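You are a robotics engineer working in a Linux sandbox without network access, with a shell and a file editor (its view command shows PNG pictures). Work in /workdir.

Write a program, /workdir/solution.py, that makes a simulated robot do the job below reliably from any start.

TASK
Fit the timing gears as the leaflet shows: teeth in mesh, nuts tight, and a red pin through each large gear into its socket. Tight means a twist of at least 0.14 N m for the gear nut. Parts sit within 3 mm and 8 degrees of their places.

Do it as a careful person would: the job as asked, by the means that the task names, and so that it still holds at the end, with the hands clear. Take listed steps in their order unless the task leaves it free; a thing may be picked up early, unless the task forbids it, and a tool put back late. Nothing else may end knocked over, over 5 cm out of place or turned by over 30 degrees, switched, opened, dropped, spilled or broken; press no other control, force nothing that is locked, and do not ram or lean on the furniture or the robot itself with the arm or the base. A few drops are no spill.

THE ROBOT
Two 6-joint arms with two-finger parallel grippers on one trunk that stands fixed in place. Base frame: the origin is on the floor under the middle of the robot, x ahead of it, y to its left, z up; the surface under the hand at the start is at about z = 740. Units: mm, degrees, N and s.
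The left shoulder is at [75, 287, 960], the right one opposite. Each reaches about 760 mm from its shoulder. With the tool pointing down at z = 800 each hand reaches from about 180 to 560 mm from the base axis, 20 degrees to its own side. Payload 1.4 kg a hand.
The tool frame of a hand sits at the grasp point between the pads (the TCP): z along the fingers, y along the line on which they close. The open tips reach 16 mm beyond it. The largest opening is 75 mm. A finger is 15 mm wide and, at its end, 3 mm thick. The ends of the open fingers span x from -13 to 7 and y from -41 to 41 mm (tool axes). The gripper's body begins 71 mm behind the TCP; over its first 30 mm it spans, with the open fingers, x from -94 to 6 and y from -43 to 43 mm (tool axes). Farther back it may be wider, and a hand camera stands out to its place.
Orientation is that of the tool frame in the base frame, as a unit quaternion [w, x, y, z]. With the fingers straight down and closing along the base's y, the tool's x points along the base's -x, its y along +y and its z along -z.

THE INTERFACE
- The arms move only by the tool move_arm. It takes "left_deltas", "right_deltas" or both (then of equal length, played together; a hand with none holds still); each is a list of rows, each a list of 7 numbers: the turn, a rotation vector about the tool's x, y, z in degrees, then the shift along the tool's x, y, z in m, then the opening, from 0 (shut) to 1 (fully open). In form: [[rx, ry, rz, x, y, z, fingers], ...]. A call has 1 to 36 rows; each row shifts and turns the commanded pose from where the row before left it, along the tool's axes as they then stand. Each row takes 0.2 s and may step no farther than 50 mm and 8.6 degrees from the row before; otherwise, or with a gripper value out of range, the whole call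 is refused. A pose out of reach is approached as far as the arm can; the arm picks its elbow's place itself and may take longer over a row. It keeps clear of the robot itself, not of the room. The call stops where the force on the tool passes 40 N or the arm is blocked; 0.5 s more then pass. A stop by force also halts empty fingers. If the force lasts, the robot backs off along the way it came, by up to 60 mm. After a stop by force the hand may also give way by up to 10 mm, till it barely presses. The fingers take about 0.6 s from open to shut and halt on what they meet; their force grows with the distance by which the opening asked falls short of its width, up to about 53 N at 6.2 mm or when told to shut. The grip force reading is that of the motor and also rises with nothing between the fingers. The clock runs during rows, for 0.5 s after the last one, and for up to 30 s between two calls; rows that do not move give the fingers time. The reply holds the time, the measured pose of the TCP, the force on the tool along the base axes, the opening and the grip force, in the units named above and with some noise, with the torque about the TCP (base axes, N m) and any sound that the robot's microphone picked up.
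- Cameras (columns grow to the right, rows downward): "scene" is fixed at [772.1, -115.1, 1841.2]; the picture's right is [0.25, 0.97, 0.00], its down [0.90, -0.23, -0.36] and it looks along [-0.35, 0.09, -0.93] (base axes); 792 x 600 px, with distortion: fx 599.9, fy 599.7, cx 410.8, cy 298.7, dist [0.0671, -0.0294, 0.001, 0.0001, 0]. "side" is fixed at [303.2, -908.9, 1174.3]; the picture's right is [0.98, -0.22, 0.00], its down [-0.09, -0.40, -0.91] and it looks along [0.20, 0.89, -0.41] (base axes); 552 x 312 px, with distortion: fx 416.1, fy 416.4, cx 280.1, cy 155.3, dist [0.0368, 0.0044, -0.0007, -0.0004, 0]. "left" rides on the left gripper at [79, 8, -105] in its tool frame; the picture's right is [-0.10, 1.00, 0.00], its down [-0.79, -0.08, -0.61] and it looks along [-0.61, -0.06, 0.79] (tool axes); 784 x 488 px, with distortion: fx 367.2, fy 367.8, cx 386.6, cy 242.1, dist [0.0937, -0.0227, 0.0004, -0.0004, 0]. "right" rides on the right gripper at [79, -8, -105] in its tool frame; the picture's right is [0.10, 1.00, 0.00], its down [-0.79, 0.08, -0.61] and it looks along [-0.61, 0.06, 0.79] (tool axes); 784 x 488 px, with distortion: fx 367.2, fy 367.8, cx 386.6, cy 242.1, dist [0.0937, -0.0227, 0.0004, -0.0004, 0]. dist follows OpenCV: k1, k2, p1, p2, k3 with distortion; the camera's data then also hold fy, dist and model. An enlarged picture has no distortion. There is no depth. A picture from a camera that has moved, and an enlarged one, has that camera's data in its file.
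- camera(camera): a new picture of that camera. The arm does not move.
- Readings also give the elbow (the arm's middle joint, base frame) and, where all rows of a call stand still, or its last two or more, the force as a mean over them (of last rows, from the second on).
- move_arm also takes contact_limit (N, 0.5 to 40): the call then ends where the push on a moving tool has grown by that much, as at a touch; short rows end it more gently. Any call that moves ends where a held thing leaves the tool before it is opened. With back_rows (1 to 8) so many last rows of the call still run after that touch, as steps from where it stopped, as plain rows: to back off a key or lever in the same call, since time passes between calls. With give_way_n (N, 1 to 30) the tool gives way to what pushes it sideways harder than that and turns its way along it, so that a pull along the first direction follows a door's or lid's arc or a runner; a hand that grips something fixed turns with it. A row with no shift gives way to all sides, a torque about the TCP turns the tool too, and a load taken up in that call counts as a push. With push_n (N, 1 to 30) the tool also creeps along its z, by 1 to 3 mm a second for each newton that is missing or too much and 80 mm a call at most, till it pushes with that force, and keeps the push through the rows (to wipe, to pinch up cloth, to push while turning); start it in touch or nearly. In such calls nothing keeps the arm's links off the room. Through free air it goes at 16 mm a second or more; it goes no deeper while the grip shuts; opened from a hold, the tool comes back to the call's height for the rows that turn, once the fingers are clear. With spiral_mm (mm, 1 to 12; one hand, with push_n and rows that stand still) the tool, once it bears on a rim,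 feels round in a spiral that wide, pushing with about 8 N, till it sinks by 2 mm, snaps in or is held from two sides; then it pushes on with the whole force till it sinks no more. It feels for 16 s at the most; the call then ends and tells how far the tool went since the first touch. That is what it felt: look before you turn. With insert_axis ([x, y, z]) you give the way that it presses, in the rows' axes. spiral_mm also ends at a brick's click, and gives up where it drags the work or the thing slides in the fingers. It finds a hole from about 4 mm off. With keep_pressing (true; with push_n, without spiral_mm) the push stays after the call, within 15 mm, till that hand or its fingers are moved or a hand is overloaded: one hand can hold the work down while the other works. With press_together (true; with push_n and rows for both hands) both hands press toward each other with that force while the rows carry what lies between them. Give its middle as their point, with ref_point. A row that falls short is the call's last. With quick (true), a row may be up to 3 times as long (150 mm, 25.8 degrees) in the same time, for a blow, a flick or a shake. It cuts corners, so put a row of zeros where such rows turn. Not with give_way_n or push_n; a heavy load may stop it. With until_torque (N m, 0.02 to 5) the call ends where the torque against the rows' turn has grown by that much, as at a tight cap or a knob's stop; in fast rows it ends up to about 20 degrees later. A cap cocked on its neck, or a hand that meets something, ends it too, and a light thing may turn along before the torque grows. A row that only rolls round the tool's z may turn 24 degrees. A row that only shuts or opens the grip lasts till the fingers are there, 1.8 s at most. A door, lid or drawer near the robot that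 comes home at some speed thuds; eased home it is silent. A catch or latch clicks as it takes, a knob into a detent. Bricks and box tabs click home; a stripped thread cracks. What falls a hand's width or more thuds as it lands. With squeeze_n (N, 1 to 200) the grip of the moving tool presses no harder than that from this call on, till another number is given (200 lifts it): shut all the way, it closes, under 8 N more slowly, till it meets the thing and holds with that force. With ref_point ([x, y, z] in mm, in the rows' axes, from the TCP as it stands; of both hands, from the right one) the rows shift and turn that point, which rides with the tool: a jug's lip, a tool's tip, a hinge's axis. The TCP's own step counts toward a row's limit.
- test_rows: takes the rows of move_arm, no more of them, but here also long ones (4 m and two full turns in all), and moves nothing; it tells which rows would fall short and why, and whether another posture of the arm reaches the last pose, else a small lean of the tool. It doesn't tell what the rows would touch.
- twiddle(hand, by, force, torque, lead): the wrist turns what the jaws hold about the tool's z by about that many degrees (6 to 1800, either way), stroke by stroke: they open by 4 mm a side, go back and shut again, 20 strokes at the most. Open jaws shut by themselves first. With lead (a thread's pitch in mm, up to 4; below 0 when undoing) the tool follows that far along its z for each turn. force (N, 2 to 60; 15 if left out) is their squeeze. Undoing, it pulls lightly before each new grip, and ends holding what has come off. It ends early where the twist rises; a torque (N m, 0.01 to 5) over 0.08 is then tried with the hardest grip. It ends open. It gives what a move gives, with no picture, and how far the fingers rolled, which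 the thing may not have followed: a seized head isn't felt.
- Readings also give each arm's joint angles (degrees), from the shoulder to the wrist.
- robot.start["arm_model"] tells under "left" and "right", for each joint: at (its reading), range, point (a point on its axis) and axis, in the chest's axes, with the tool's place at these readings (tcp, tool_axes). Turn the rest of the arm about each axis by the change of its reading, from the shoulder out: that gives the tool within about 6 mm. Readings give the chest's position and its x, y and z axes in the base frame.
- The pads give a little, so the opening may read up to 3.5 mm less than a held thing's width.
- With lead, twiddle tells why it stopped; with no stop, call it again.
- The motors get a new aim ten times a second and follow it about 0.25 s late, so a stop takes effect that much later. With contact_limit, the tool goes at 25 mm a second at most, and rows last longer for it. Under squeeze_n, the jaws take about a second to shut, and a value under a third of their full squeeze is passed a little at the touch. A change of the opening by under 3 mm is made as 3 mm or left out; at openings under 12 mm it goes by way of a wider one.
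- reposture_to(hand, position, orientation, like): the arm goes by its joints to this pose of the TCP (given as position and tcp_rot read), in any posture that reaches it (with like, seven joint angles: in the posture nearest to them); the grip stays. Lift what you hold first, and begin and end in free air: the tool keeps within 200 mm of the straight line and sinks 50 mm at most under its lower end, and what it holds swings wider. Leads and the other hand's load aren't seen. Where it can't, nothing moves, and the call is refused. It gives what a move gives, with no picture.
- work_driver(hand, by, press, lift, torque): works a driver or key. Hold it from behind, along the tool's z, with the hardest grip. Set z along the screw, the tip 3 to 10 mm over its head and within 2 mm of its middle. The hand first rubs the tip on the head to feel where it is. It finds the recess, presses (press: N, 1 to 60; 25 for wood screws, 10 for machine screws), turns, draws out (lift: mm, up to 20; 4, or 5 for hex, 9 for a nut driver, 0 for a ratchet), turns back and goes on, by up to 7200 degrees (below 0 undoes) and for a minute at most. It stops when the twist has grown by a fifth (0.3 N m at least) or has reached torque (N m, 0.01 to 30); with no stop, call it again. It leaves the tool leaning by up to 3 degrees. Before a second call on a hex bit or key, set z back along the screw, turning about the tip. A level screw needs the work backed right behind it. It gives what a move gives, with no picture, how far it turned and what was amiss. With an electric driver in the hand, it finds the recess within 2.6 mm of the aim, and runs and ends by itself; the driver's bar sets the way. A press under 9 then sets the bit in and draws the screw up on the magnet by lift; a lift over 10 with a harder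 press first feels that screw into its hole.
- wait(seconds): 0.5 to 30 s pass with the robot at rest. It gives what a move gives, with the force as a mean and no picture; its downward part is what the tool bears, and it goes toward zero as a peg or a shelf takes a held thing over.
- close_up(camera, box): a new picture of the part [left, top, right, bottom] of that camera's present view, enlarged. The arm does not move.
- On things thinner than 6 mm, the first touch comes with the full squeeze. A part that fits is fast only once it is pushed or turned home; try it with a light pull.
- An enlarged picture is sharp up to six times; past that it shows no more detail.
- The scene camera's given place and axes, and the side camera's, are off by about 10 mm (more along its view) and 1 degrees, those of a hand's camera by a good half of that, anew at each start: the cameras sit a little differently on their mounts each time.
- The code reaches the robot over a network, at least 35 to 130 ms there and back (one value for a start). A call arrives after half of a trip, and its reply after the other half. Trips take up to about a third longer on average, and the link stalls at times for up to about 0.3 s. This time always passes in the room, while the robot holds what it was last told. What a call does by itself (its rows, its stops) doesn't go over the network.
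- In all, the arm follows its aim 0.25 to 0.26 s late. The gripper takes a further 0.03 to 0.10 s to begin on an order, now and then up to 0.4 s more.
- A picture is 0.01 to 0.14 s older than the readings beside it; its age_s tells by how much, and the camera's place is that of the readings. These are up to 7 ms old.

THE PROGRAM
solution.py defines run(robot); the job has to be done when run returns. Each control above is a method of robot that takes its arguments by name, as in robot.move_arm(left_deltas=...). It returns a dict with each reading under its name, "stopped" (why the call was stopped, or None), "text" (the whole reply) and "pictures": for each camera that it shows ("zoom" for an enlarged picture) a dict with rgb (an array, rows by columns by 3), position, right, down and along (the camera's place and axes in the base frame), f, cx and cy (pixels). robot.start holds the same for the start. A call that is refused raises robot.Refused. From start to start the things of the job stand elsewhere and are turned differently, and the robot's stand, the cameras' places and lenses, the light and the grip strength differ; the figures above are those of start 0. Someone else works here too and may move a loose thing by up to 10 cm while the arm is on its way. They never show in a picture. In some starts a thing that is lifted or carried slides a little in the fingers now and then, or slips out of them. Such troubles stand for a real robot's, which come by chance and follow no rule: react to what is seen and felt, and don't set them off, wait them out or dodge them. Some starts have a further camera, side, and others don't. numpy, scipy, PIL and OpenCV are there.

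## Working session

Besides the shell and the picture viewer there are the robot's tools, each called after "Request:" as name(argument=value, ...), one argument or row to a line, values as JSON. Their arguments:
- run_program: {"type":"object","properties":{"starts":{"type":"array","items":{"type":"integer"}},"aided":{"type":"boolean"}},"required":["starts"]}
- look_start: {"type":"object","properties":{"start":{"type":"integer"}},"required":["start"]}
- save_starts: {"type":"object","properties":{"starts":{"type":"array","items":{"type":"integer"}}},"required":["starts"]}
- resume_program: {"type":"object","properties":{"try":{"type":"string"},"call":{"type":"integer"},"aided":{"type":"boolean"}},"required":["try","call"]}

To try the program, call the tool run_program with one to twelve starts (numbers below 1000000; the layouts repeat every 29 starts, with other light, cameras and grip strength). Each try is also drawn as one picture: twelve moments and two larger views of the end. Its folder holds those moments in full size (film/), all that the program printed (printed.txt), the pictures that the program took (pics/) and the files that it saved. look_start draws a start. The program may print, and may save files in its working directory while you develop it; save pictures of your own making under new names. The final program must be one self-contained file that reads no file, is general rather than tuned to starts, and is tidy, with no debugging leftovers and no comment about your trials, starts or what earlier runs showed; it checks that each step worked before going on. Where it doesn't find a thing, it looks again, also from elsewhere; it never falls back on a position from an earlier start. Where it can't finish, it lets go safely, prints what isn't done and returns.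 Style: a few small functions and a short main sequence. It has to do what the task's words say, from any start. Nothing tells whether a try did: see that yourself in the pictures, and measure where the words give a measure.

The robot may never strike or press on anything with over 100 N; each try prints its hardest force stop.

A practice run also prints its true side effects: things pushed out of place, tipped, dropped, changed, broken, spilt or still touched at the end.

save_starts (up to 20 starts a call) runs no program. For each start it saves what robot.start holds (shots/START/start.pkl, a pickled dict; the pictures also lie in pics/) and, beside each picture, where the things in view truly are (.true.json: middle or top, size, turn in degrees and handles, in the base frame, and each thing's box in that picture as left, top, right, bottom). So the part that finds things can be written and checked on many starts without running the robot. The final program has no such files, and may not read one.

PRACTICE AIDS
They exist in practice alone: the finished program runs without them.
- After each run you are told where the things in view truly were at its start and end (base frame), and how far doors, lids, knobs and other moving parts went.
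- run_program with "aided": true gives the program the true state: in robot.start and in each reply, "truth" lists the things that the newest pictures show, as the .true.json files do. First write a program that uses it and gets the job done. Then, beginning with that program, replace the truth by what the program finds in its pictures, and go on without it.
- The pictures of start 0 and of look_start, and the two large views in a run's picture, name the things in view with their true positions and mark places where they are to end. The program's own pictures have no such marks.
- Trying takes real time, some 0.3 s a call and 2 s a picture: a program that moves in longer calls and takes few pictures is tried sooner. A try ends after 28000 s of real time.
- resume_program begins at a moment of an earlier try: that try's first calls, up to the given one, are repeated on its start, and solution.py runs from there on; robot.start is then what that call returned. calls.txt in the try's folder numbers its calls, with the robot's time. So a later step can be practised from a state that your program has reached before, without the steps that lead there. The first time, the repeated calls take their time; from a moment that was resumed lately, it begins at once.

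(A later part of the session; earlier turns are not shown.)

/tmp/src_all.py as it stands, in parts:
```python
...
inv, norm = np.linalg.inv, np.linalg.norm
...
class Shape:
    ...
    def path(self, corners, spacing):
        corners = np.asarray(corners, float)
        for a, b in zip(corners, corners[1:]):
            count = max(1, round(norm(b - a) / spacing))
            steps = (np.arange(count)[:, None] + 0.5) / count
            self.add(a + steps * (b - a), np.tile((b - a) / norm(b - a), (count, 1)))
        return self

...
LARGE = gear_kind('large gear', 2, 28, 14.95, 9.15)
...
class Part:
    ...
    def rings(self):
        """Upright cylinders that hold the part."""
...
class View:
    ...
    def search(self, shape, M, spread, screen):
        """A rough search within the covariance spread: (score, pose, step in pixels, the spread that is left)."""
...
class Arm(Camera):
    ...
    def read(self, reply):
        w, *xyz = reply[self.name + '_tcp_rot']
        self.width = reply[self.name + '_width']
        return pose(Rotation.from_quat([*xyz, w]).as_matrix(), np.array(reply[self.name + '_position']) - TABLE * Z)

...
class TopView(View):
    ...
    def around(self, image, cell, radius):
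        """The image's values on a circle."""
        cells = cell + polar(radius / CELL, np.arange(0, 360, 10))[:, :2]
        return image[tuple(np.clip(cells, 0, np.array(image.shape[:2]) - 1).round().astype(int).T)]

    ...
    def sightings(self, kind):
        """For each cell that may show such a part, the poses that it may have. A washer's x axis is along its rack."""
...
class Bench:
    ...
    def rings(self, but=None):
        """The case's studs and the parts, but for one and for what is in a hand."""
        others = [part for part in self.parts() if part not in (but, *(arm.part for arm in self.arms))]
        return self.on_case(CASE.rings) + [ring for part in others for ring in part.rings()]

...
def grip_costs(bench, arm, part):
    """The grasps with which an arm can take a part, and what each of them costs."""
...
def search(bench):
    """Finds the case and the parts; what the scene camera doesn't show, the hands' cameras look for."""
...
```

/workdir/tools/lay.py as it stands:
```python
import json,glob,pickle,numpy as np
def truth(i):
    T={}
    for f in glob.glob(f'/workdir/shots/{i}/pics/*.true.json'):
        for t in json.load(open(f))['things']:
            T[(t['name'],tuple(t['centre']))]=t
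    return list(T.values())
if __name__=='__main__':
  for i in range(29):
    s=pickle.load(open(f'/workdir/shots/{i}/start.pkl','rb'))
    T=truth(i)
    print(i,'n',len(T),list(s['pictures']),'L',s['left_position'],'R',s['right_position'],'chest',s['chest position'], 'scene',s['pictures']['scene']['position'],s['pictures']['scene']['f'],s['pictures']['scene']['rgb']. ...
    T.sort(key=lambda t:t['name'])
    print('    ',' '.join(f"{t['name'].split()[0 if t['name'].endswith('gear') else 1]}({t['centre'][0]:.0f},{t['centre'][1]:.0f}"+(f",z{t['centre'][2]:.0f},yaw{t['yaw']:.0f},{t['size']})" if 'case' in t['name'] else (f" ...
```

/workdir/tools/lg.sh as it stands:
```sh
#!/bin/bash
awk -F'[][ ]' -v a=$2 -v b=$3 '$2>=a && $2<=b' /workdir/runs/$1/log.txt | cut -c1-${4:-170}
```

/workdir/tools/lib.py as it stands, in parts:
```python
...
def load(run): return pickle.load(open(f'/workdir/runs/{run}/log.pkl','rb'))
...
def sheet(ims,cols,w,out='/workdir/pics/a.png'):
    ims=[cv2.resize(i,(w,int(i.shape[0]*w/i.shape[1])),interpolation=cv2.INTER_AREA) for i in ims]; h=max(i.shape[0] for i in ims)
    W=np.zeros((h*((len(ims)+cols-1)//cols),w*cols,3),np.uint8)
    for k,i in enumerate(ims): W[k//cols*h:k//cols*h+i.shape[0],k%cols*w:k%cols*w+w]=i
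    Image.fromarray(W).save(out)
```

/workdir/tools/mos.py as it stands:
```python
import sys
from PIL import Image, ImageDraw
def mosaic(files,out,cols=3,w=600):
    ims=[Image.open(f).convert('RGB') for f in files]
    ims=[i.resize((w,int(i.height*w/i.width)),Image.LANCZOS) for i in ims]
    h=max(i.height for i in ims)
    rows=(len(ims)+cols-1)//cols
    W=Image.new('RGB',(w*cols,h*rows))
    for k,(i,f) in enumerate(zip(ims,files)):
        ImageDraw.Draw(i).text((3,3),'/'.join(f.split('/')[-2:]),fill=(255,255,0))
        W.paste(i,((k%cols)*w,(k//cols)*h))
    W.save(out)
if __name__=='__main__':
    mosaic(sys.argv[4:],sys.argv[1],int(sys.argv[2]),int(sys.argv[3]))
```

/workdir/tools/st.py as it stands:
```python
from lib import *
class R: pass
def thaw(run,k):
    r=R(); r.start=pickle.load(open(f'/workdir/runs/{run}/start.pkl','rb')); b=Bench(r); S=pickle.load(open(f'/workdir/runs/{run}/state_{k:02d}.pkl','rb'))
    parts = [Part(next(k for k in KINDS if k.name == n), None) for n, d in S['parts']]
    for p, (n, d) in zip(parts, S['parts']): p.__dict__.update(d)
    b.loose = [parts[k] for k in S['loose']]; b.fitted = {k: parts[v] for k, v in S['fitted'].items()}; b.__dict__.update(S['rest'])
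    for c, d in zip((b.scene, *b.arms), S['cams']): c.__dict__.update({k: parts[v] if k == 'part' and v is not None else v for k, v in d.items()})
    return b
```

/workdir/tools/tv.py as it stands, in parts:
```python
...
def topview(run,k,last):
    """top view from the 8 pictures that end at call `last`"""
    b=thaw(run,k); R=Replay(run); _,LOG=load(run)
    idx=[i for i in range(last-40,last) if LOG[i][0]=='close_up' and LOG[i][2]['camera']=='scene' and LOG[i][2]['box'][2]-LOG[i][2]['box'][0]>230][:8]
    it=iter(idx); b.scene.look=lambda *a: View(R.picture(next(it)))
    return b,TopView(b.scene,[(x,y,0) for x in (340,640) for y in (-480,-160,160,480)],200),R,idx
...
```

View /workdir/pics/a.png

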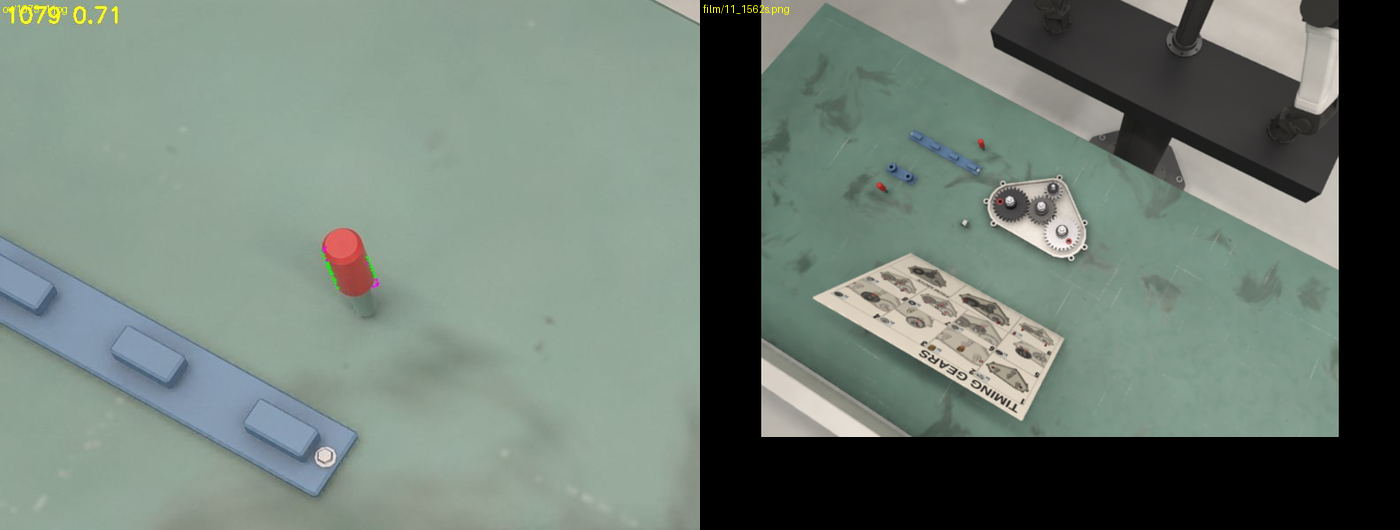

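```bash
cd /workdir/tools && for a in "036_start29 68 77" "036_start48 70 76" "036_start43 108 116" "036_start40 168 175" "036_start40 600 609" "036_start41 652 658" "036_start37 400 409"; do echo "== $a"; ./lg.sh $a 170 | grep -v "plan_drawing None\|TROUBLE\|free_hands\|> search\|> survey" | tail -5; done; grep -h "left the tool" ../runs/036_*/log.txt | cut -c1-70
```

```text
== 036_start29 68 77
[72 t107]   plan_move left pick (331.2 97.7 26.7 y-30.0 t164.0) goal (490.1 46.8 17.6 y-0.5 t0.0) tool (487.0 48.6 44.4 y-30.5 t164.0) direct True
[74 t108]   inspect left bush@(334.6 95.6 -0.2 y-0.0 t0.0) 0.82
[77 t111]   poor fit 0.03 (334.6 95.6 -0.2 y-0.0 t0.0)
[77 t111]   poor fit 0.04 (334.6 95.6 -0.2 y-0.0 t0.0)
[77 t111]  FAILED the bush is not where it should be
== 036_start48 70 76
[71 t105]   plan_move left pick (542.7 403.8 26.3 y10.0 t150.0) goal (526.0 -37.9 17.6 y-50.1 t0.0) tool (520.9 -33.6 44.0 y-40.1 t150.0) direct True
[73 t106]   inspect left bush@(549.5 404.5 -0.2 y0.0 t0.1) 0.86
[76 t109]   poor fit 0.01 (549.5 404.5 -0.2 y0.0 t0.1)
[76 t109]   poor fit 0.00 (549.5 404.5 -0.2 y0.0 t0.1)
[76 t109]  FAILED the bush is not where it should be
== 036_start43 108 116
[111 t137]   plan_move left pick (574.5 364.5 26.4 y30.0 t150.0) goal (482.9 -106.6 17.6 y-69.9 t0.0) tool (477.8 -102.3 44.0 y-39.9 t150.0) direct True
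[113 t138]   inspect left bush@(579.9 368.8 -0.0 y0.0 t0.1) 0.93
[116 t141]   poor fit 0.00 (579.9 368.8 -0.0 y0.0 t0.1)
[116 t141]   poor fit 0.00 (579.9 368.8 -0.0 y0.0 t0.1)
[116 t141]  FAILED the bush is not where it should be
== 036_start40 168 175
[170 t259]   plan_move left pick (397.7 391.1 29.9 y62.0 t171.9) goal (460.4 165.4 17.6 y66.2 t0.0) tool (459.6 167.1 47.7 y-63.8 t172.0) direct True
[172 t260]   inspect left large gear@(398.5 393.1 -0.2 y-168.0 t0.1) 0.98
[175 t264]   poor fit 0.03 (398.5 393.1 -0.2 y-168.0 t0.1)
[175 t264]   poor fit 0.04 (398.5 393.1 -0.2 y-168.0 t0.1)
[175 t264]  FAILED the large gear is not where it should be
== 036_start40 600 609
[606 t774]  > bring  washer 
[606 t774]   plan_move right pick (423.4 -325.9 17.3 y-0.0 t164.0) goal (378.5 93.7 47.1 y49.9 t0.0) tool (376.2 90.9 64.4 y49.9 t164.0) direct True
[609 t782]   poor fit 0.07 (427.0 -326.0 0.0 y-0.0 t0.0)
[609 t782]   poor fit 0.19 (427.0 -326.0 0.0 y-0.0 t0.0)
[609 t782]  FAILED the washer is not where it should be
== 036_start41 652 658
[653 t887]   plan_move right pick (299.7 -364.6 20.5 y-25.2 t172.0) goal (427.1 -54.8 55.5 y90.2 t0.0) tool (425.6 -55.7 76.1 y30.2 t172.0) direct True
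[655 t888]   inspect right nut@(301.9 -365.4 -0.1 y35.2 t0.0) 0.83
[658 t892]   poor fit 0.00 (301.9 -365.4 -0.1 y35.2 t0.0)
[658 t892]   poor fit 0.00 (301.9 -365.4 -0.1 y35.2 t0.0)
[658 t892]  FAILED the nut is not where it should be
== 036_start37 400 409
[409 t513]  inspect right idler gear@(474.5 -96.9 17.5 y-26.6 t0.1) 0.91 case:(0.8 0.3 17.5 y-26.6 t0.1)
[409 t513]  see_gears timing [0.7]
[409 t513]  ===== 4 fit_gear pump real 585 cpu 67
[409 t513]  > bring  large gear 
[409 t513]  FAILED no hand can take the large gear to its place
[414 t500]   !! stopped in row 7 (right hand): the held thing left the
[848 t1134]  !! stopped in row 15 (left hand): the held thing left the
[618 t764]   !! stopped in row 10 (right hand): the held thing left th
[721 t876]   !! stopped in row 9 (right hand): the held thing left the
[802 t1014]   !! stopped in row 9 (left hand): the held thing left the
[1101 t1735]  !! stopped in row 5 (right hand): the held thing left th
[331 t468]   !! stopped in row 11 (left hand): the held thing left the
[627 t851]  !! stopped in row 1 (left hand): the held thing left the t
[80 t114]   !! stopped in row 6 (left hand): the held thing left the t
[1059 t1519]   !! stopped in row 16 (right hand): the held thing left 
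[821 t1048]  !! stopped in row 1 (left hand): the held thing left the 
```

```bash
cd /workdir/tools && ./lg.sh 036_start38 205 242 170 | grep -v "plan_drawing None" | tail -42; echo; ./lg.sh 036_start43 310 356 150 | grep -v "plan_drawing None" | tail -24
```

```text
[206 t264]   held 0.94 moved [-0.01 -0.01 -0.01  0.   -0.    0.01]
[207 t264]   case left 0.85 innov [ 0.18 -0.07  0.02]
[207 t264]   height_seen off [-1.3   0.46] z 49.3 tilt [ 0.3  -0.08] yaw -0.2
[212 t270]   press 0.0 n1 at (0.5 -1.0 39.1 y-42.4 t0.3) F [0.5, 0.7, -0.4]
[213 t270]   held 0.93 moved [ 0.    0.02  0.03 -0.   -0.11 -0.  ]
[214 t270]   case left 0.85 innov [ 0.16 -0.14  0.38]
[214 t270]   height_seen off [ 0.67 -1.07] z 39.7 tilt [0.11 0.18] yaw -0.1
[215 t276]   press 1.5 n27 at (0.5 -1.0 39.9 y-42.4 t0.2) F [0.7, -0.8, -1.9]
[216 t278]   press 0.0 n1 at (0.6 -0.4 39.2 y-42.3 t0.2) F [0.8, -0.5, 1.5]
[218 t279]   held 0.93 moved [-0.04 -0.02  0.02  0.02  0.03  0.03]
[219 t279]   case left 0.85 innov [ 0.31 -0.28  0.1 ]
[219 t279]   height_seen off [ 0.57 -0.47] z 39.7 tilt [-0.09  0.18] yaw -0.0
[221 t280]   held 0.95 moved [ 0.01  0.02 -0.   -0.    0.   -0.  ]
[222 t280]   case left 0.85 innov [ 0.27  0.09 -0.22]
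[222 t280]   height_seen off [ 0.49 -0.48] z 45.8 tilt [0.08 0.11] yaw -0.0
[223 t282]   press 0.0 n1 at (0.6 -0.6 39.1 y-42.4 t0.1) F [1.4, -0.9, 0.1]
[224 t282]   held 0.91 moved [-0.03 -0.01  0.02  0.03  0.02  0.01]
[225 t282]   case left 0.86 innov [0.04 0.13 0.11]
[225 t282]   height_seen off [ 0.51 -0.53] z 39.5 tilt [-0.01  0.15] yaw -0.0
[226 t289]   press 1.5 n27 at (0.4 -1.1 39.9 y-42.4 t0.3) F [1.3, -1.5, -2.3]
[227 t290]   press 0.0 n1 at (0.5 -0.6 39.0 y-42.4 t0.2) F [-1.7, 1.5, -1.2]
[229 t291]   held 0.93 moved [ 0.01  0.02 -0.    0.01  0.04  0.02]
[230 t291]   case left 0.84 innov [0.28 0.05 0.37]
[230 t291]   height_seen off [ 0.46 -0.45] z 39.5 tilt [-0.2  0. ] yaw -0.1
[232 t292]   held 0.94 moved [ 0.   -0.01 -0.01  0.01 -0.01  0.  ]
[233 t292]   case left 0.85 innov [-0.05  0.2  -0.7 ]
[233 t292]   height_seen off [ 0.5  -0.27] z 44.9 tilt [0.22 0.32] yaw 0.1
[234 t294]   press 0.0 n1 at (0.4 -0.6 38.8 y-42.3 t0.4) F [1.4, 0.2, -0.9]
[235 t294]   held 0.92 moved [-0.02 -0.    0.02  0.01  0.01  0.01]
[236 t294]   case left 0.85 innov [ 0.46 -0.18  0.54]
[236 t294]   height_seen off [ 0.39 -0.5 ] z 39.5 tilt [-0.05  0.43] yaw 0.0
[238 t304]   press 1.5 n27 at (0.2 -1.5 39.9 y-42.6 t0.1) F [1.4, -0.4, -3.5]
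[239 t305]   press 0.0 n1 at (0.1 -0.3 39.1 y-42.4 t0.2) F [1.1, -0.8, -1.6]
[241 t306]   held 0.93 moved [-0.05 -0.    0.04  0.03  0.09  0.03]
[242 t306]   case left 0.85 innov [0.36 0.21 0.14]
[242 t306]   height_seen off [ 0.41 -0.37] z 39.4 tilt [-0.09 -0.07] yaw -0.1
[242 t306]   TROUBLE in enter the idler gear doesn't go in
[242 t306]  FAILED the idler gear doesn't go in
[242 t306]  > free_hands 

[334 t396]   press 0.0 n1 at (26.4 -71.9 55.7 y-72.5 t0.4) F [-0.2, -0.1, -3.7]
[334 t396]  > enter  right (509.2 -178.5 17.6 y-72.5 t0.0) 42.10 1.00
[336 t397]   held 0.75 moved [ 0.05  0.01  0.   -0.02 -0.02 -0.02]
[337 t397]   case right 0.75 innov [ 0.51 -0.03  0.96]
[337 t397]   height_seen off [0.19 0.18] z 50.4 tilt [-0.16 -0.04] yaw 0.3
[339 t400]   press 0.0 n1 at (26.7 -72.0 36.4 y-72.4 t0.4) F [0.7, -0.6, -4.6]
[339 t400]  > drive_home  right (509.2 -178.5 17.6 y-72.5 t0.0)
[340 t401]   press 5.5 n1 at (25.0 -73.1 17.0 y-72.2 t0.3) F [1.0, 0.5, -3.2]
[341 t401]   held 0.73 moved [-0.01 -0.    0.04  0.02 -0.28  0.03]
[342 t401]   case right 0.75 innov [1.37 0.83 0.9 ]
[342 t401]   height_seen off [-0.23  0.02] z 18.1 tilt [ 0.11 -0.17] yaw 0.6
[342 t401]  > leave  right pump 
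[345 t405]   > sits  right large gear@(508.9 -178.4 18.1 y-71.9 t0.2)  1.50
[348 t407]    case right 0.80 innov [-0.4  -0.21  0.27]
[349 t407]    inspect right large gear@(509.0 -178.3 17.4 y-84.8 t0.1) 0.74 case:(25.9 -71.8 17.4 y-84.9 t0.1)
[352 t413]  case right 0.88 innov [-0.07  0.53 -0.01]
[353 t413]  inspect right large gear@(509.3 -34.4 17.5 y67.7 t0.0) 0.87 case:(26.5 72.2 17.5 y67.6 t0.0)
[354 t413]  inspect right idler gear@(483.5 -106.9 17.5 y-28.1 t0.1) 0.92 case:(0.6 -0.2 17.5 y-28.2 t0.1)
[355 t413]  inspect right large gear@(509.3 -178.5 17.1 y-84.8 t0.1) 0.83 case:(26.3 -72.0 17.1 y-84.9 t0.1)
[355 t413]  see_gears timing [1.4, -12.2]
[355 t413]  FAILED the pump gear is out by a tooth
[355 t413]  > free_hands 
[356 t422]  > search 
[356 t422]   > survey 
```

```bash
cd /workdir/tools && ./lg.sh 036_start43 0 334 130 | grep "large gear@(6" ; grep -l "\[848 t1134\]\|\[1101 t1735\]\|\[627 t851\]\|\[821 t1048\]" ../runs/036_*/log.txt; grep -h -B2 -A2 "\[848 t1134\]  !!\|\[1101 t1735\]  !!\|\[627 t851\]  !!\|\[821 t1048\]  !!" ../runs/036_*/log.txt | cut -c1-130;  ./lg.sh 036_start37 409 470 170 | grep "plan_\|pump\|large gear@(6\|set_down"; cat > t.py <<'E'
from st import *
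b=thaw('036_start37',4)
p=[p for p in b.loose if p.kind is LARGE][0]; print(p.T[:3,3])
for arm in b.arms:
    g,c=grip_costs(b,arm,p); print(arm.name,len(g),c.min(initial=np.inf))
print([np.round(r) for r in b.clutter if norm(np.array(r[:2])-p.T[:2,3])<90])
print([np.round(r) for r in b.rings(p) if norm(np.array(r[:2])-p.T[:2,3])<130])
E
python3 t.py
```

```text
[13 t13]    inspect scene large gear@(613.0 -353.2 -0.0 y151.1 t0.1) 0.78
[86 t124]    inspect scene large gear@(613.0 -353.3 -0.1 y151.1 t0.1) 0.92
[120 t150]    inspect scene large gear@(613.0 -353.3 -0.1 y151.1 t0.1) 0.92
[311 t370]   inspect right large gear@(615.0 -358.3 -0.2 y150.9 t0.0) 0.85
[315 t374]   inspect right large gear@(615.2 -356.6 -0.2 y151.1 t0.1) 0.86
[319 t377]   inspect right large gear@(615.2 -356.5 -0.3 y150.9 t0.2) 0.87
../runs/036_start33/log.txt
../runs/036_start38/log.txt
../runs/036_start41/log.txt
../runs/036_start48/log.txt
[844 t1128]  case left 0.66 innov [0.35 0.72 0.22]
[845 t1128]  inspect left nut@(607.7 64.4 46.6 y35.2 t0.1) 0.78 case:(26.0 72.1 46.6 y35.9 t0.1)
[848 t1134]  !! stopped in row 15 (left hand): the held thing left the tool; the commanded pose is now the measured one
[850 t1137]  stroke (27.70 True) () z 46.4 tip [-22.19   5.24  -3.05]
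[852 t1138]  case left 0.64 innov [-1.62 -1.34  0.72]
--
[1097 t1727]  case right 0.79 innov [ 0.64 -0.7   0.07]
[1098 t1727]  inspect right nut@(499.4 -14.0 46.6 y21.7 t0.1) 0.84 case:(26.0 -71.8 46.6 y20.8 t0.1)
[1101 t1735]  !! stopped in row 5 (right hand): the held thing left the tool; the commanded pose is now the measured one
[1103 t1738]  stroke (17.87 True) () z 46.5 tip [ 2.49  0.21 19.85]
[1105 t1738]  case right 0.85 innov [0.43 0.34 1.17]
--
[623 t846]  case left 0.83 innov [-0.32 -0.19  0.36]
[624 t846]  inspect left nut@(453.0 17.5 46.8 y13.4 t0.2) 0.76 case:(26.2 72.3 46.8 y13.1 t0.2)
[627 t851]  !! stopped in row 1 (left hand): the held thing left the tool; the commanded pose is now the measured one
[628 t853]  stroke (-0.97 False) () z 46.8 tip [-1.04 -2.42 22.28]
[630 t854]  case left 0.84 innov [ 0.23 -0.49  0.26]
--
[816 t1041]  case left 0.73 innov [-0.54 -0.13 -0.24]
[817 t1041]  inspect left nut@(552.4 34.2 46.5 y81.7 t0.1) 0.75 case:(26.2 72.2 46.5 y81.8 t0.1)
[821 t1048]  !! stopped in row 1 (left hand): the held thing left the tool; the commanded pose is now the measured one
[822 t1049]  stroke (23.15 False) () z 46.4 tip [-2.44 14.69 -2.05]
[824 t1050]  case left 0.70 innov [1.03 2.56 0.26]
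[409 t513]  ===== 4 fit_gear pump real 585 cpu 67
[409 t513]   plan_drawing None
[409 t513]   TROUBLE in plan_move no hand can take the large gear to its place
[431 t522]   plan_drawing None
[431 t522]   plan_move right pick (591.8 -361.2 29.9 y-0.3 t150.0) goal (499.8 -169.1 17.6 y-73.6 t0.0) tool (493.2 -167.5 47.5 y-13.6 t150.0) direct True
[434 t536]   plan_drawing None
[434 t536]   plan_move right pick (593.2 -363.8 29.9 y-0.4 t150.0) goal (499.8 -169.1 17.6 y-73.6 t0.0) tool (493.2 -167.5 47.5 y-13.6 t150.0) direct True
[467 t569]  > leave  right pump 
[ 601.23 -382.16   -0.06]
left 0 inf
right 0 inf
[array([ 557., -457.,   -1.,    7.,    0.,   16.]), array([ 557., -445.,   -1.,    7.,    0.,   16.]), array([ 557., -433.,   -1.,    7.,    0.,   16.]), array([ 557., -421.,   -1.,    7.,    0.,   16.]), array([ 569., -457.,   -1.,    7.,    0.,   16.]), array([ 569., -445.,   -1.,    7.,    0.,   16.]), array([ 569., -421.,   -1.,    7.,    0.,   16.]), array([ 569., -362.,   -1.,    7.,    0.,   32.]), array([ 581., -386.,   -1.,    7.,    0.,   32.]), array([ 581., -374.,   -1.,    7.,    0.,   32.]), array([ 581., -362.,   -1.,    7.,    0.,   65.]), array([ 581., -350.,   -1.,    7.,    0.,   32.]), array([ 581., -338.,   -1.,    7.,    0.,   32.]), array([ 593., -398.,   -1.,    7.,    0.,   32.]), array([ 593., -386.,   -1.,    7.,    0.,   65.]), array([ 593., -374.,   -1.,    7.,    0.,   65.]), array([ 593., -362.,   -1.,    7.,    0.,   97.]), array([ 593., -350.,   -1.,    7.,    0.,   65.]), array([ 593., -338.,   -1.,    7.,    0.,   65.]), array([ 593., -326.,   -1.,    7.,    0.,   32.]), array([ 605., -398.,   -1.,    7.,    0.,   65.]), array([ 605., -386.,   -1.,    7.,    0.,   97.]), array([ 605., -374.,   -1.,    7.,    0.,   97.]), array([ 605.,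 -362.,   -1.,    7.,    0.,  130.]), array([ 605., -350.,   -1.,    7.,    0.,   97.]), array([ 605., -338.,   -1.,    7.,    0.,   97.]), array([ 605., -326.,   -1.,    7.,    0.,   65.]), array([ 617., -398.,   -1.,    7.,    0.,   97.]), array([ 617., -386.,   -1.,    7.,    0.,  130.]), array([ 617., -374.,   -1.,    7.,    0.,  130.]), array([ 617., -362.,   -1.,    7.,    0.,  162.]), array([ 617., -350.,   -1.,    7.,    0.,  130.]), array([ 617., -338.,   -1.,    7.,    0.,  130.]), array([ 617., -326.,   -1.,    7.,    0.,   97.]), array([ 629., -386.,   -1.,    7.,    0.,  162.]), array([ 629., -374.,   -1.,    7.,    0.,  162.]), array([ 629., -362.,   -1.,    7.,    0.,  194.]), array([ 629., -350.,   -1.,    7.,    0.,  162.]), array([ 629., -338.,   -1.,    7.,    0.,  162.]), array([ 640., -362.,   -1.,    7.,    0.,  227.])]
[]
```

```bash
cd /workdir/tools && cat > nutstat.py <<'E'
from lib import *
import re
for run in sys.argv[1:]:
    run=os.path.basename(run); start,L=load(run); lines=open(f'/workdir/runs/{run}/log.txt').read().split('\n')
    marks=[(int(l[1:].split()[0]),l) for l in lines if '=====' in l or 'END' in l]; out=[]
    for (a,l),(b,_) in zip(marks,marks[1:]):
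        if 'tighten' not in l: continue
        S=[(n,k,r) for n,(name,_,k,r,_) in enumerate(L[a:b],a+1) if 'until_torque' in k]
        def d(n,k,r):
            side='left' if 'left_deltas' in k else 'right'; s=r['stopped'] or ''; m=re.search(r'by ([\d.]+) N m',r['text'])
            return ('T' if 'torque' in s else 'L' if 'left the' in s else 'F' if 'force' in s else 'B' if s else '-')+('s' if k['until_torque']>0.27 else '')+'%.2f'%abs(r[side+'_ft_torque'][2])
        out.append('%d:'%len(S)+','.join(d(*x) for x in S[-3:]))
    print(run,' | '.join(out))
E
python3 nutstat.py ../runs/036_*; python3 - <<'E'
from lib import *
start,L=load('036_start44')
r=[r for n,_,k,r,_ in L if 'until_torque' in k and r['stopped']][1]; print(r['text'])
E
```

```text
036_start29 19:-0.04,T0.02,Ts0.01 | 19:-0.01,T0.05,Ts0.03 | 20:-0.17,T0.01,Ts0.02 | 14:-0.05,T0.30,Ts0.03
036_start32 20:-0.14,T0.09,Ts0.02 | 14:-0.06,T0.19,Ts0.04 | 14:-0.06,T0.04,Ts0.08 | 14:-0.04,T0.10,Ts0.04
036_start33 38:-0.06,T0.06,Ls0.02 | 38:-0.07,T0.16,Ts0.02 | 40:-s0.35,T0.12,Ts0.05 | 20:-0.04,T0.09,Ts0.19
036_start37 20:-0.15,T0.04,Ts0.04 | 14:-0.01,T0.20,Ts0.02 | 14:-0.08,T0.21,Ts0.04 | 14:-0.05,T0.14,Ts0.04
036_start38 19:-0.02,T0.02,Ts0.04 | 20:-0.02,T0.22,Ts0.01 | 22:-s0.07,L0.02,Ts0.01 | 14:-0.17,T0.10,Ts0.02
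036_start40 15:T0.23,T0.21,Ts0.05 | 14:-0.04,T0.15,Ts0.05 | 20:-0.04,T0.07,Ts0.04 | 14:-0.08,T0.21,Ts0.08
036_start41 21:T0.05,T0.13,Ts0.07 | 14:-0.04,T0.17,Ts0.05 | 14:-0.06,T0.11,Ts0.08 | 14:-0.06,T0.05,Ts0.09
036_start42 14:-0.05,T0.21,Ts0.06 | 14:-0.04,T0.07,Ts0.03 | 20:-0.01,T0.13,Ts0.03 | 14:-0.09,T0.14,Ts0.01
036_start43 19:-0.00,T0.06,Ts0.01 | 14:-0.02,T0.25,Ts0.04 | 16:-s0.48,T0.04,Ts0.08
036_start44 20:-0.01,T0.17,Ts0.05 | 20:-0.06,T0.16,Ts0.00 | 21:-s0.46,T0.02,Ts0.05 | 14:-0.02,T0.20,Ts0.03
036_start45 20:T0.06,T0.06,Ts0.01 | 19:-0.01,T0.03,Ts0.04 | 20:-0.25,T0.13,Ts0.05 | 14:-0.02,T0.31,Ts0.13
036_start48 40:-s0.05,T0.07,Ts0.02 | 20:-0.12,T0.02,Ts0.05 | 20:-0.19,T0.00,Ts0.15 | 20:-0.16,T0.17,Ts0.06
t: 860.3
left_position: [498.4, 72.0, 813.6]
left_tcp_rot: [0.168, 0.219, 0.959, -0.06]
left_wrist_force: [-0.3, -0.9, 0.1]
left_ft_torque: [0.06, -0.03, -0.05]
left_width: 15.9
left_finger_force: 56.1
left_joint angles: [26.7, 47.3, 0.0, 76.1, 36.1, 88.0, 1.3]
left_elbow: [251.2, 204.1, 1139.0]
right_position: [141.9, -517.8, 1100.5]
right_tcp_rot: [0.244, 0.544, 0.783, -0.175]
right_wrist_force: [-0.8, -0.4, 0.5]
right_ft_torque: [0.01, 0.0, -0.02]
right_width: 23.8
right_finger_force: 0.1
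right_joint angles: [-68.8, -24.5, 0.0, 99.2, 70.3, 91.0, 0.5]
right_elbow: [27.9, -217.0, 1200.0]
left joints allow a turn about the tool's z of: [120.0, -120.0]
chest position: [-0.0, -0.2, 959.9]
chest axes: [[1.0, 0.0, 0.0], [0.0, 1.0, 0.0], [0.0, 0.0, 1.0]]
stopped in row 4 (left hand): the torque grew by the amount asked; the commanded pose is now the measured one
```

```bash
cd /workdir/tools && ./lg.sh 036_start37 10 110 130 | grep -v "TROUBLE" | grep "large gear\|survey\|poor fit 0.[345]" | head; ./lg.sh 036_start33 1440 1530 190 | grep -v "TROUBLE\|inspect scene\|plan_drawing None" | head -32; grep -c "> draw_near" ../runs/036_*/log.txt | grep -v ":0"; grep "survey missing \[(" ../runs/036_*/log.txt | cut -c1-120
```

```text
[13 t14]    inspect scene large gear@(465.7 196.2 -0.0 y-0.0 t0.0) 0.98
[26 t14]   survey missing [('large gear', 1)] clutter 442 places 146 shades [np.float64(2.13)]
[34 t33]   inspect left large gear@(473.2 173.9 -0.0 y-2.6 t0.0) 0.92
[41 t48]   poor fit 0.30 (273.5 254.5 0.0 y10.3 t0.0)
[41 t48]   poor fit 0.30 (273.5 254.5 0.0 y10.3 t0.0)
[60 t68]   inspect left large gear@(465.0 168.9 0.0 y-1.9 t0.0) 1.00
[1440 t2120]  inspect right nut@(606.1 -79.7 46.5 y12.0 t0.1) 0.77 case:(26.2 -72.0 46.5 y12.6 t0.1)
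[1445 t2128]  stroke (21.68 False) () z 46.4 tip [-13.31  -1.87  -0.69]
[1447 t2129]  case right 0.72 innov [0.75 0.42 0.37]
[1448 t2129]  inspect right nut@(606.3 -79.8 46.5 y-5.6 t0.3) 0.77 case:(26.3 -72.1 46.5 y-5.0 t0.3)
[1451 t2135]  !! stopped in row 3 (right hand): the torque grew by the amount asked; the commanded pose is now the measured one
[1453 t2138]  stroke (0.87 True) () z 46.5 tip [-2.19 -2.06  5.79]
[1455 t2139]  case right 0.66 innov [0.56 0.06 0.75]
[1456 t2139]  inspect right nut@(606.0 -79.6 46.6 y-5.5 t0.1) 0.74 case:(26.0 -71.9 46.6 y-4.8 t0.1)
[1459 t2143]  !! stopped in row 3 (right hand): the torque grew by the amount asked; the commanded pose is now the measured one
[1461 t2145]  stroke (1.13 True) () z 46.5 tip [-0.76 -0.85  7.98]
[1462 t2145]  case right 0.68 innov [0.29 0.37 0.63]
[1463 t2145]  inspect right nut@(606.0 -79.6 46.6 y-5.6 t0.1) 0.81 case:(26.0 -71.9 46.6 y-4.9 t0.1)
[1464 t2147]  ===== 16 start_nut crank real 3161 cpu 67
[1464 t2147]  > bring  nut 
[1464 t2147]   plan_move right pick (399.0 -10.3 20.7 y66.3 t156.0) goal (525.2 -6.8 55.5 y-30.7 t0.0) tool (520.5 -9.4 76.2 y29.3 t156.0) direct True
[1467 t2152]   inspect right nut@(397.4 -3.2 0.0 y8.7 t0.0) 0.77
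[1467 t2152]   plan_move right pick (395.5 -8.3 20.7 y68.7 t156.0) goal (525.2 -6.8 55.5 y-30.7 t0.0) tool (520.5 -9.4 76.2 y29.3 t156.0) direct True
[1469 t2153]   inspect right nut@(398.4 -4.4 -0.0 y8.6 t0.0) 0.79
[1472 t2156]   poor fit 0.00 (398.4 -4.4 -0.0 y8.6 t0.0)
[1472 t2156]   poor fit 0.00 (398.4 -4.4 -0.0 y8.6 t0.0)
[1472 t2156]  FAILED the nut is not where it should be
[1472 t2156]  > free_hands 
[1475 t2167]  > search 
[1475 t2167]   > survey 
[1478 t2167]    poor fit 0.00 (398.4 -4.4 -0.0 y8.6 t0.0)
[1487 t2167]   survey missing [] clutter 96 places 143 shades [np.float64(2.11), np.float64(0.49)]
[1487 t2167]  > bring  nut 
[1487 t2167]   plan_move left pick (460.2 52.3 20.7 y-49.3 t156.0) goal (525.2 -6.8 55.5 y29.3 t0.0) tool (520.6 -4.0 76.2 y-30.7 t156.0) direct True
[1491 t2179]   inspect left nut@(462.9 48.8 0.0 y10.9 t0.0) 0.86
[1491 t2179]   plan_move left pick (459.4 52.9 20.7 y-49.1 t156.0) goal (525.2 -6.8 55.5 y29.3 t0.0) tool (520.6 -4.0 76.2 y-30.7 t156.0) direct True
[1493 t2180]   inspect left nut@(462.7 48.8 0.0 y10.7 t0.0) 0.87
[1496 t2183]   inspect left nut@(463.0 48.8 -0.0 y11.0 t0.0) 0.87
../runs/036_start33/log.txt:1
../runs/036_start32/log.txt:[26 t13]   survey missing [('large gear', 1)] clutter 588 places 153 shades [np.float64(1.9)
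../runs/036_start37/log.txt:[26 t14]   survey missing [('large gear', 1)] clutter 442 places 146 shades [np.float64(2.13
../runs/036_start37/log.txt:[745 t885]   survey missing [('nut', 1)] clutter 463 places 179 shades [np.float64(2.13), np
../runs/036_start40/log.txt:[24 t13]   survey missing [('pin', 2)] clutter 743 places 132 shades [np.float64(0.98), np.f
../runs/036_start40/log.txt:[200 t272]   survey missing [('pin', 1)] clutter 656 places 147 shades [np.float64(0.43), np
```

```bash
cd /workdir/tools && cat tv.py; ./lg.sh 036_start37 12 26 130 | head -8;  ./lg.sh 036_start32 12 26 130 | head -5; ./lg.sh 036_start37 722 790 130 | grep -v TROUBLE | grep -v "poor fit 0.[012]" | tail -12;  ./lg.sh 036_start40 12 130 130 | grep pin | grep -v TROUBLE
```

```text
from st import *
from replay import Replay
def topview(run,k,last):
    """top view from the 8 pictures that end at call `last`"""
    b=thaw(run,k); R=Replay(run); _,LOG=load(run)
    idx=[i for i in range(last-40,last) if LOG[i][0]=='close_up' and LOG[i][2]['camera']=='scene' and LOG[i][2]['box'][2]-LOG[i][2]['box'][0]>230][:8]
    it=iter(idx); b.scene.look=lambda *a: View(R.picture(next(it)))
    return b,TopView(b.scene,[(x,y,0) for x in (340,640) for y in (-480,-160,160,480)],200),R,idx
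if __name__=='__main__':
  ims=[]
  for run,k,last in ('029_start28',1,113),('029_start2',11,708),('029_start23',12,960):
    b,top,R,idx=topview(run,k,last); print(idx)
    other=top.seen&~top.table&~top.blue&~top.red
    im=top.rgb.copy(); im[other]=im[other]//2+np.array([127,0,127],np.uint8); ims.append(im)
  sheet(ims,1,1100)
[12 t14]    case scene 0.88 innov [  1.74  -0.21 -11.78]
[12 t14]    case scene 0.88 innov [-0.01 -0.02 -0.01]
[13 t14]    inspect scene large gear@(465.7 196.2 -0.0 y-0.0 t0.0) 0.98
[14 t14]    inspect scene idler gear@(328.1 130.7 -0.0 y7.7 t0.0) 0.95
[15 t14]    inspect scene crank gear@(304.2 267.9 -0.0 y7.0 t0.0) 0.95
[16 t14]    inspect scene pin@(338.5 -348.9 0.0 y0.0 t0.0) 0.84
[17 t14]    inspect scene pin@(520.4 -521.9 -0.0 y-0.0 t0.0) 0.81
[18 t14]    inspect scene bush@(568.5 197.5 -0.0 y0.0 t0.0) 0.89
[12 t13]    inspect scene large gear@(486.5 141.1 -0.0 y-7.5 t0.0) 0.85
[13 t13]    inspect scene idler gear@(572.4 351.9 -0.0 y-0.5 t0.0) 0.95
[14 t13]    inspect scene crank gear@(344.7 283.2 -0.0 y7.0 t0.0) 0.94
[15 t13]    poor fit 0.29 (548.1 -340.2 0.0 y0.0 t0.0)
[15 t13]    TROUBLE in inspect the pin is not where it should be
[769 t957]   inspect left nut@(327.1 -92.7 10.7 y48.8 t99.4) 0.54
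[771 t961]   grasp_part width 18.4 off [ 0.31 -1.5   0.17  0.64  0.27 -0.04]
[775 t965]   held 0.76 moved [ 0.43  0.01  0.2  -0.47  0.02 -0.01]
[775 t965]   > set_down  left (284.0 381.1 1.8 y-60.7 t10.0)
[779 t978]    held 0.85 moved [ 0.18  0.01 -0.06 -0.39  1.27  0.61]
[781 t982]    press 0.7 n1 at (-188.8 479.6 0.7 y-60.8 t10.4) F [-0.8, -0.1, 2.2]
[786 t987]   inspect left nut@(285.4 381.7 -0.0 y-65.4 t0.2) 0.63
[786 t987]   plan_drawing None
[786 t987]   plan_move left pick (282.3 377.3 20.7 y54.6 t156.0) goal (499.8 -25.3 55.5 y-160.0 t0.0) tool (495.6 -21.8 76.2 y-40.
[789 t996]   inspect left nut@(289.3 381.6 0.0 y-65.9 t0.0) 0.81
[789 t996]   plan_drawing None
[789 t996]   plan_move left pick (286.1 377.3 20.7 y54.1 t156.0) goal (499.8 -25.3 55.5 y-160.0 t0.0) tool (495.6 -21.8 76.2 y-40.
[24 t13]   survey missing [('pin', 2)] clutter 743 places 132 shades [np.float64(0.98), np.float64(0.43)]
[44 t57]   inspect left pin@(629.8 -95.7 0.0 y1.5 t0.0) 0.83
[57 t77]   inspect left pin@(630.2 -94.6 0.0 y8.3 t0.0) 0.92
[87 t130]   inspect right pin@(617.7 -113.2 0.0 y1.8 t0.0) 0.70
```

```bash
cd /workdir/tools && cat > t.py <<'E'
from tv import *
ims=[]
for run in '036_start37','036_start32','036_start40':
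    b,top,R,idx=topview(run,1,41)
    im=top.rgb.copy(); ims.append(im[150:,:]); im=top.rgb.copy()
    im[~top.table]=im[~top.table]//2+np.array([127,0,127],np.uint8); im[top.red]=(255,255,0); im[top.blue]=(0,0,255); ims.append(im[150:,:])
    for cell,g in list(top.sightings(LARGE))[:4]:
        print(run,g[0][:2,3],top.around(top.table,cell,LARGE.radius+14).mean(),top.around(top.blue,cell,0.7*LARGE.radius).mean())
sheet(ims,2,720)
E
python3 t.py
```

```text
036_start37 [466.12 196.84] 0.9722222222222222 0.0
036_start32 [486.44 140.8 ] 1.0 0.0
036_start32 [ 569.07 -346.18] 1.0 0.0
036_start40 [399.6 386.1] 1.0 0.0
036_start40 [ 539.05 -169.29] 0.8611111111111112 0.0
```

View /workdir/pics/a.png

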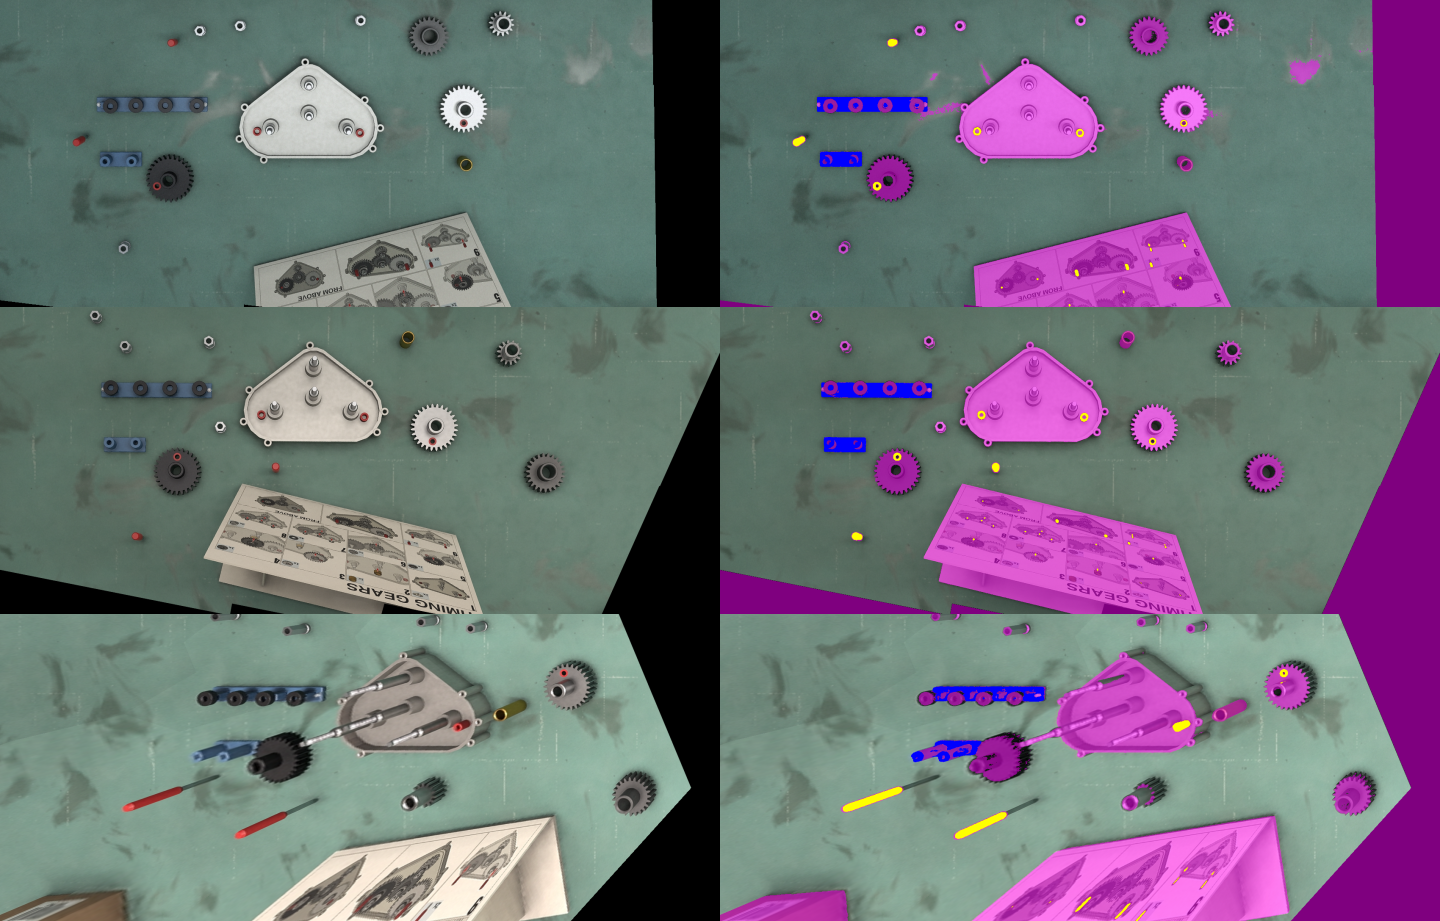

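```bash
cd /workdir && ls shots | tr '\n' ' '; python3 - <<'E'
import pickle,glob,numpy as np,os
np.set_printoptions(suppress=True,precision=2)
def show(n,s):
    p=s['pictures']['scene']; print(n,np.round(p['position']),'down %.0f'%np.degrees(np.arcsin(-p['along'][2])),p['rgb'].shape[:2],round(p['f']), end=' | ')
for d in sorted(glob.glob('shots/*'),key=lambda d:int(os.path.basename(d))):
    n=int(os.path.basename(d))
    s=pickle.load(open(d+'/start.pkl','rb'))
    if s['pictures']['scene']['along'][2]>-0.75 or n in (0,3,8): show(n,s)
print()
for d in sorted(glob.glob('runs/036*')): show(d[-2:],pickle.load(open(d+'/start.pkl','rb')))
E
```

```text
0 1 10 11 12 13 14 15 16 17 18 19 2 20 21 22 23 24 25 26 27 28 3 4 5 6 7 8 9 0 [ 772. -115. 1841.] down 69 (600, 792) 600 | 3 [ 661. -160. 1817.] down 73 (600, 792) 532 | 7 [ 488. -682. 1572.] down 47 (600, 792) 605 | 8 [ 228. -455. 1786.] down 66 (600, 792) 623 | 9 [ 842. -980. 1795.] down 48 (600, 792) 810 | 24 [ 330. 1041. 1669.] down 37 (600, 792) 810 | 
29 [ 128.  -19. 1885.] down 74 (600, 792) 600 | 32 [ 748. -141. 1784.] down 69 (600, 792) 584 | 33 [ 350.  167. 1869.] down 77 (600, 792) 656 | 37 [ 277. -108. 1851.] down 77 (600, 792) 650 | 38 [  53. -166. 1908.] down 71 (600, 792) 779 | 40 [ 133.  960. 1154.] down 20 (600, 792) 810 | 41 [ -14. -346. 2153.] down 69 (600, 792) 810 | 42 [ 131. -100. 1845.] down 77 (600, 792) 642 | 43 [ 739.   99. 1813.] down 73 (600, 792) 612 | 44 [ 247.  -67. 1848.] down 79 (600, 792) 654 | 45 [ 498. -139. 2161.] down 86 (600, 792) 810 | 48 [ 283. -275. 1856.] down 74 (600, 792) 555 | 
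```

Request:
save_starts(
  starts=[1000,1001,1002,1003,1004,1005,1006,1007,1008,1009,1010,1011,1012,1013,1014,1015,1016,1017,1018,1019],
)

```text
shots/1000: start.pkl, pics/000_scene.true.json, pics/000_right.true.json, pics/000_left.true.json, pics/000_side.true.json
shots/1001: start.pkl, pics/000_scene.true.json, pics/000_right.true.json, pics/000_left.true.json, pics/000_side.true.json
shots/1002: start.pkl, pics/000_scene.true.json, pics/000_right.true.json, pics/000_left.true.json, pics/000_side.true.json
shots/1003: start.pkl, pics/000_scene.true.json, pics/000_right.true.json, pics/000_left.true.json, pics/000_side.true.json
shots/1004: start.pkl, pics/000_scene.true.json, pics/000_right.true.json, pics/000_left.true.json, pics/000_side.true.json
shots/1005: start.pkl, pics/000_scene.true.json, pics/000_right.true.json, pics/000_left.true.json, pics/000_side.true.json
shots/1006: start.pkl, pics/000_scene.true.json, pics/000_right.true.json, pics/000_left.true.json, pics/000_side.true.json
shots/1007: start.pkl, pics/000_scene.true.json, pics/000_right.true.json, pics/000_left.true.json, pics/000_side.true.json
shots/1008: start.pkl, pics/000_scene.true.json, pics/000_right.true.json, pics/000_left.true.json, pics/000_side.true.json
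shots/1009: start.pkl, pics/000_scene.true.json, pics/000_right.true.json, pics/000_left.true.json, pics/000_side.true.json
shots/1010: start.pkl, pics/000_scene.true.json, pics/000_right.true.json, pics/000_left.true.json, pics/000_side.true.json
shots/1011: start.pkl, pics/000_scene.true.json, pics/000_right.true.json, pics/000_left.true.json, pics/000_side.true.json
shots/1012: start.pkl, pics/000_scene.true.json, pics/000_right.true.json, pics/000_left.true.json, pics/000_side.true.json
shots/1013: start.pkl, pics/000_scene.true.json, pics/000_right.true.json, pics/000_left.true.json, pics/000_side.true.json
shots/1014: start.pkl, pics/000_scene.true.json, pics/000_right.true.json, pics/000_left.true.json, pics/000_side.true.json
shots/1015: start.pkl, pics/000_scene.true.json, pics/000_right.true.json, pics/000_left.true.json, pics/000_side.true.json
shots/1016: start.pkl, pics/000_scene.true.json, pics/000_right.true.json, pics/000_left.true.json, pics/000_side.true.json
shots/1017: start.pkl, pics/000_scene.true.json, pics/000_right.true.json, pics/000_left.true.json, pics/000_side.true.json
shots/1018: start.pkl, pics/000_scene.true.json, pics/000_right.true.json, pics/000_left.true.json, pics/000_side.true.json
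shots/1019: start.pkl, pics/000_scene.true.json, pics/000_right.true.json, pics/000_left.true.json, pics/000_side.true.json
```

Request:
save_starts(
  starts=[1020,1021,1022,1023,1024,1025,1026,1027,1028,1029,1030,1031,1032,1033,1034,1035,1036,1037,1038,1039],
)

```text
shots/1020: start.pkl, pics/000_scene.true.json, pics/000_right.true.json, pics/000_left.true.json, pics/000_side.true.json
shots/1021: start.pkl, pics/000_scene.true.json, pics/000_right.true.json, pics/000_left.true.json, pics/000_side.true.json
shots/1022: start.pkl, pics/000_scene.true.json, pics/000_right.true.json, pics/000_left.true.json, pics/000_side.true.json
shots/1023: start.pkl, pics/000_scene.true.json, pics/000_right.true.json, pics/000_left.true.json, pics/000_side.true.json
shots/1024: start.pkl, pics/000_scene.true.json, pics/000_right.true.json, pics/000_left.true.json, pics/000_side.true.json
shots/1025: start.pkl, pics/000_scene.true.json, pics/000_right.true.json, pics/000_left.true.json, pics/000_side.true.json
shots/1026: start.pkl, pics/000_scene.true.json, pics/000_right.true.json, pics/000_left.true.json, pics/000_side.true.json
shots/1027: start.pkl, pics/000_scene.true.json, pics/000_right.true.json, pics/000_left.true.json, pics/000_side.true.json
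shots/1028: start.pkl, pics/000_scene.true.json, pics/000_right.true.json, pics/000_left.true.json, pics/000_side.true.json
shots/1029: start.pkl, pics/000_scene.true.json, pics/000_right.true.json, pics/000_left.true.json, pics/000_side.true.json
shots/1030: start.pkl, pics/000_scene.true.json, pics/000_right.true.json, pics/000_left.true.json, pics/000_side.true.json
shots/1031: start.pkl, pics/000_scene.true.json, pics/000_right.true.json, pics/000_left.true.json, pics/000_side.true.json
shots/1032: start.pkl, pics/000_scene.true.json, pics/000_right.true.json, pics/000_left.true.json, pics/000_side.true.json
shots/1033: start.pkl, pics/000_scene.true.json, pics/000_right.true.json, pics/000_left.true.json, pics/000_side.true.json
shots/1034: start.pkl, pics/000_scene.true.json, pics/000_right.true.json, pics/000_left.true.json, pics/000_side.true.json
shots/1035: start.pkl, pics/000_scene.true.json, pics/000_right.true.json, pics/000_left.true.json, pics/000_side.true.json
shots/1036: start.pkl, pics/000_scene.true.json, pics/000_right.true.json, pics/000_left.true.json, pics/000_side.true.json
shots/1037: start.pkl, pics/000_scene.true.json, pics/000_right.true.json, pics/000_left.true.json, pics/000_side.true.json
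shots/1038: start.pkl, pics/000_scene.true.json, pics/000_right.true.json, pics/000_left.true.json, pics/000_side.true.json
shots/1039: start.pkl, pics/000_scene.true.json, pics/000_right.true.json, pics/000_left.true.json, pics/000_side.true.json
```

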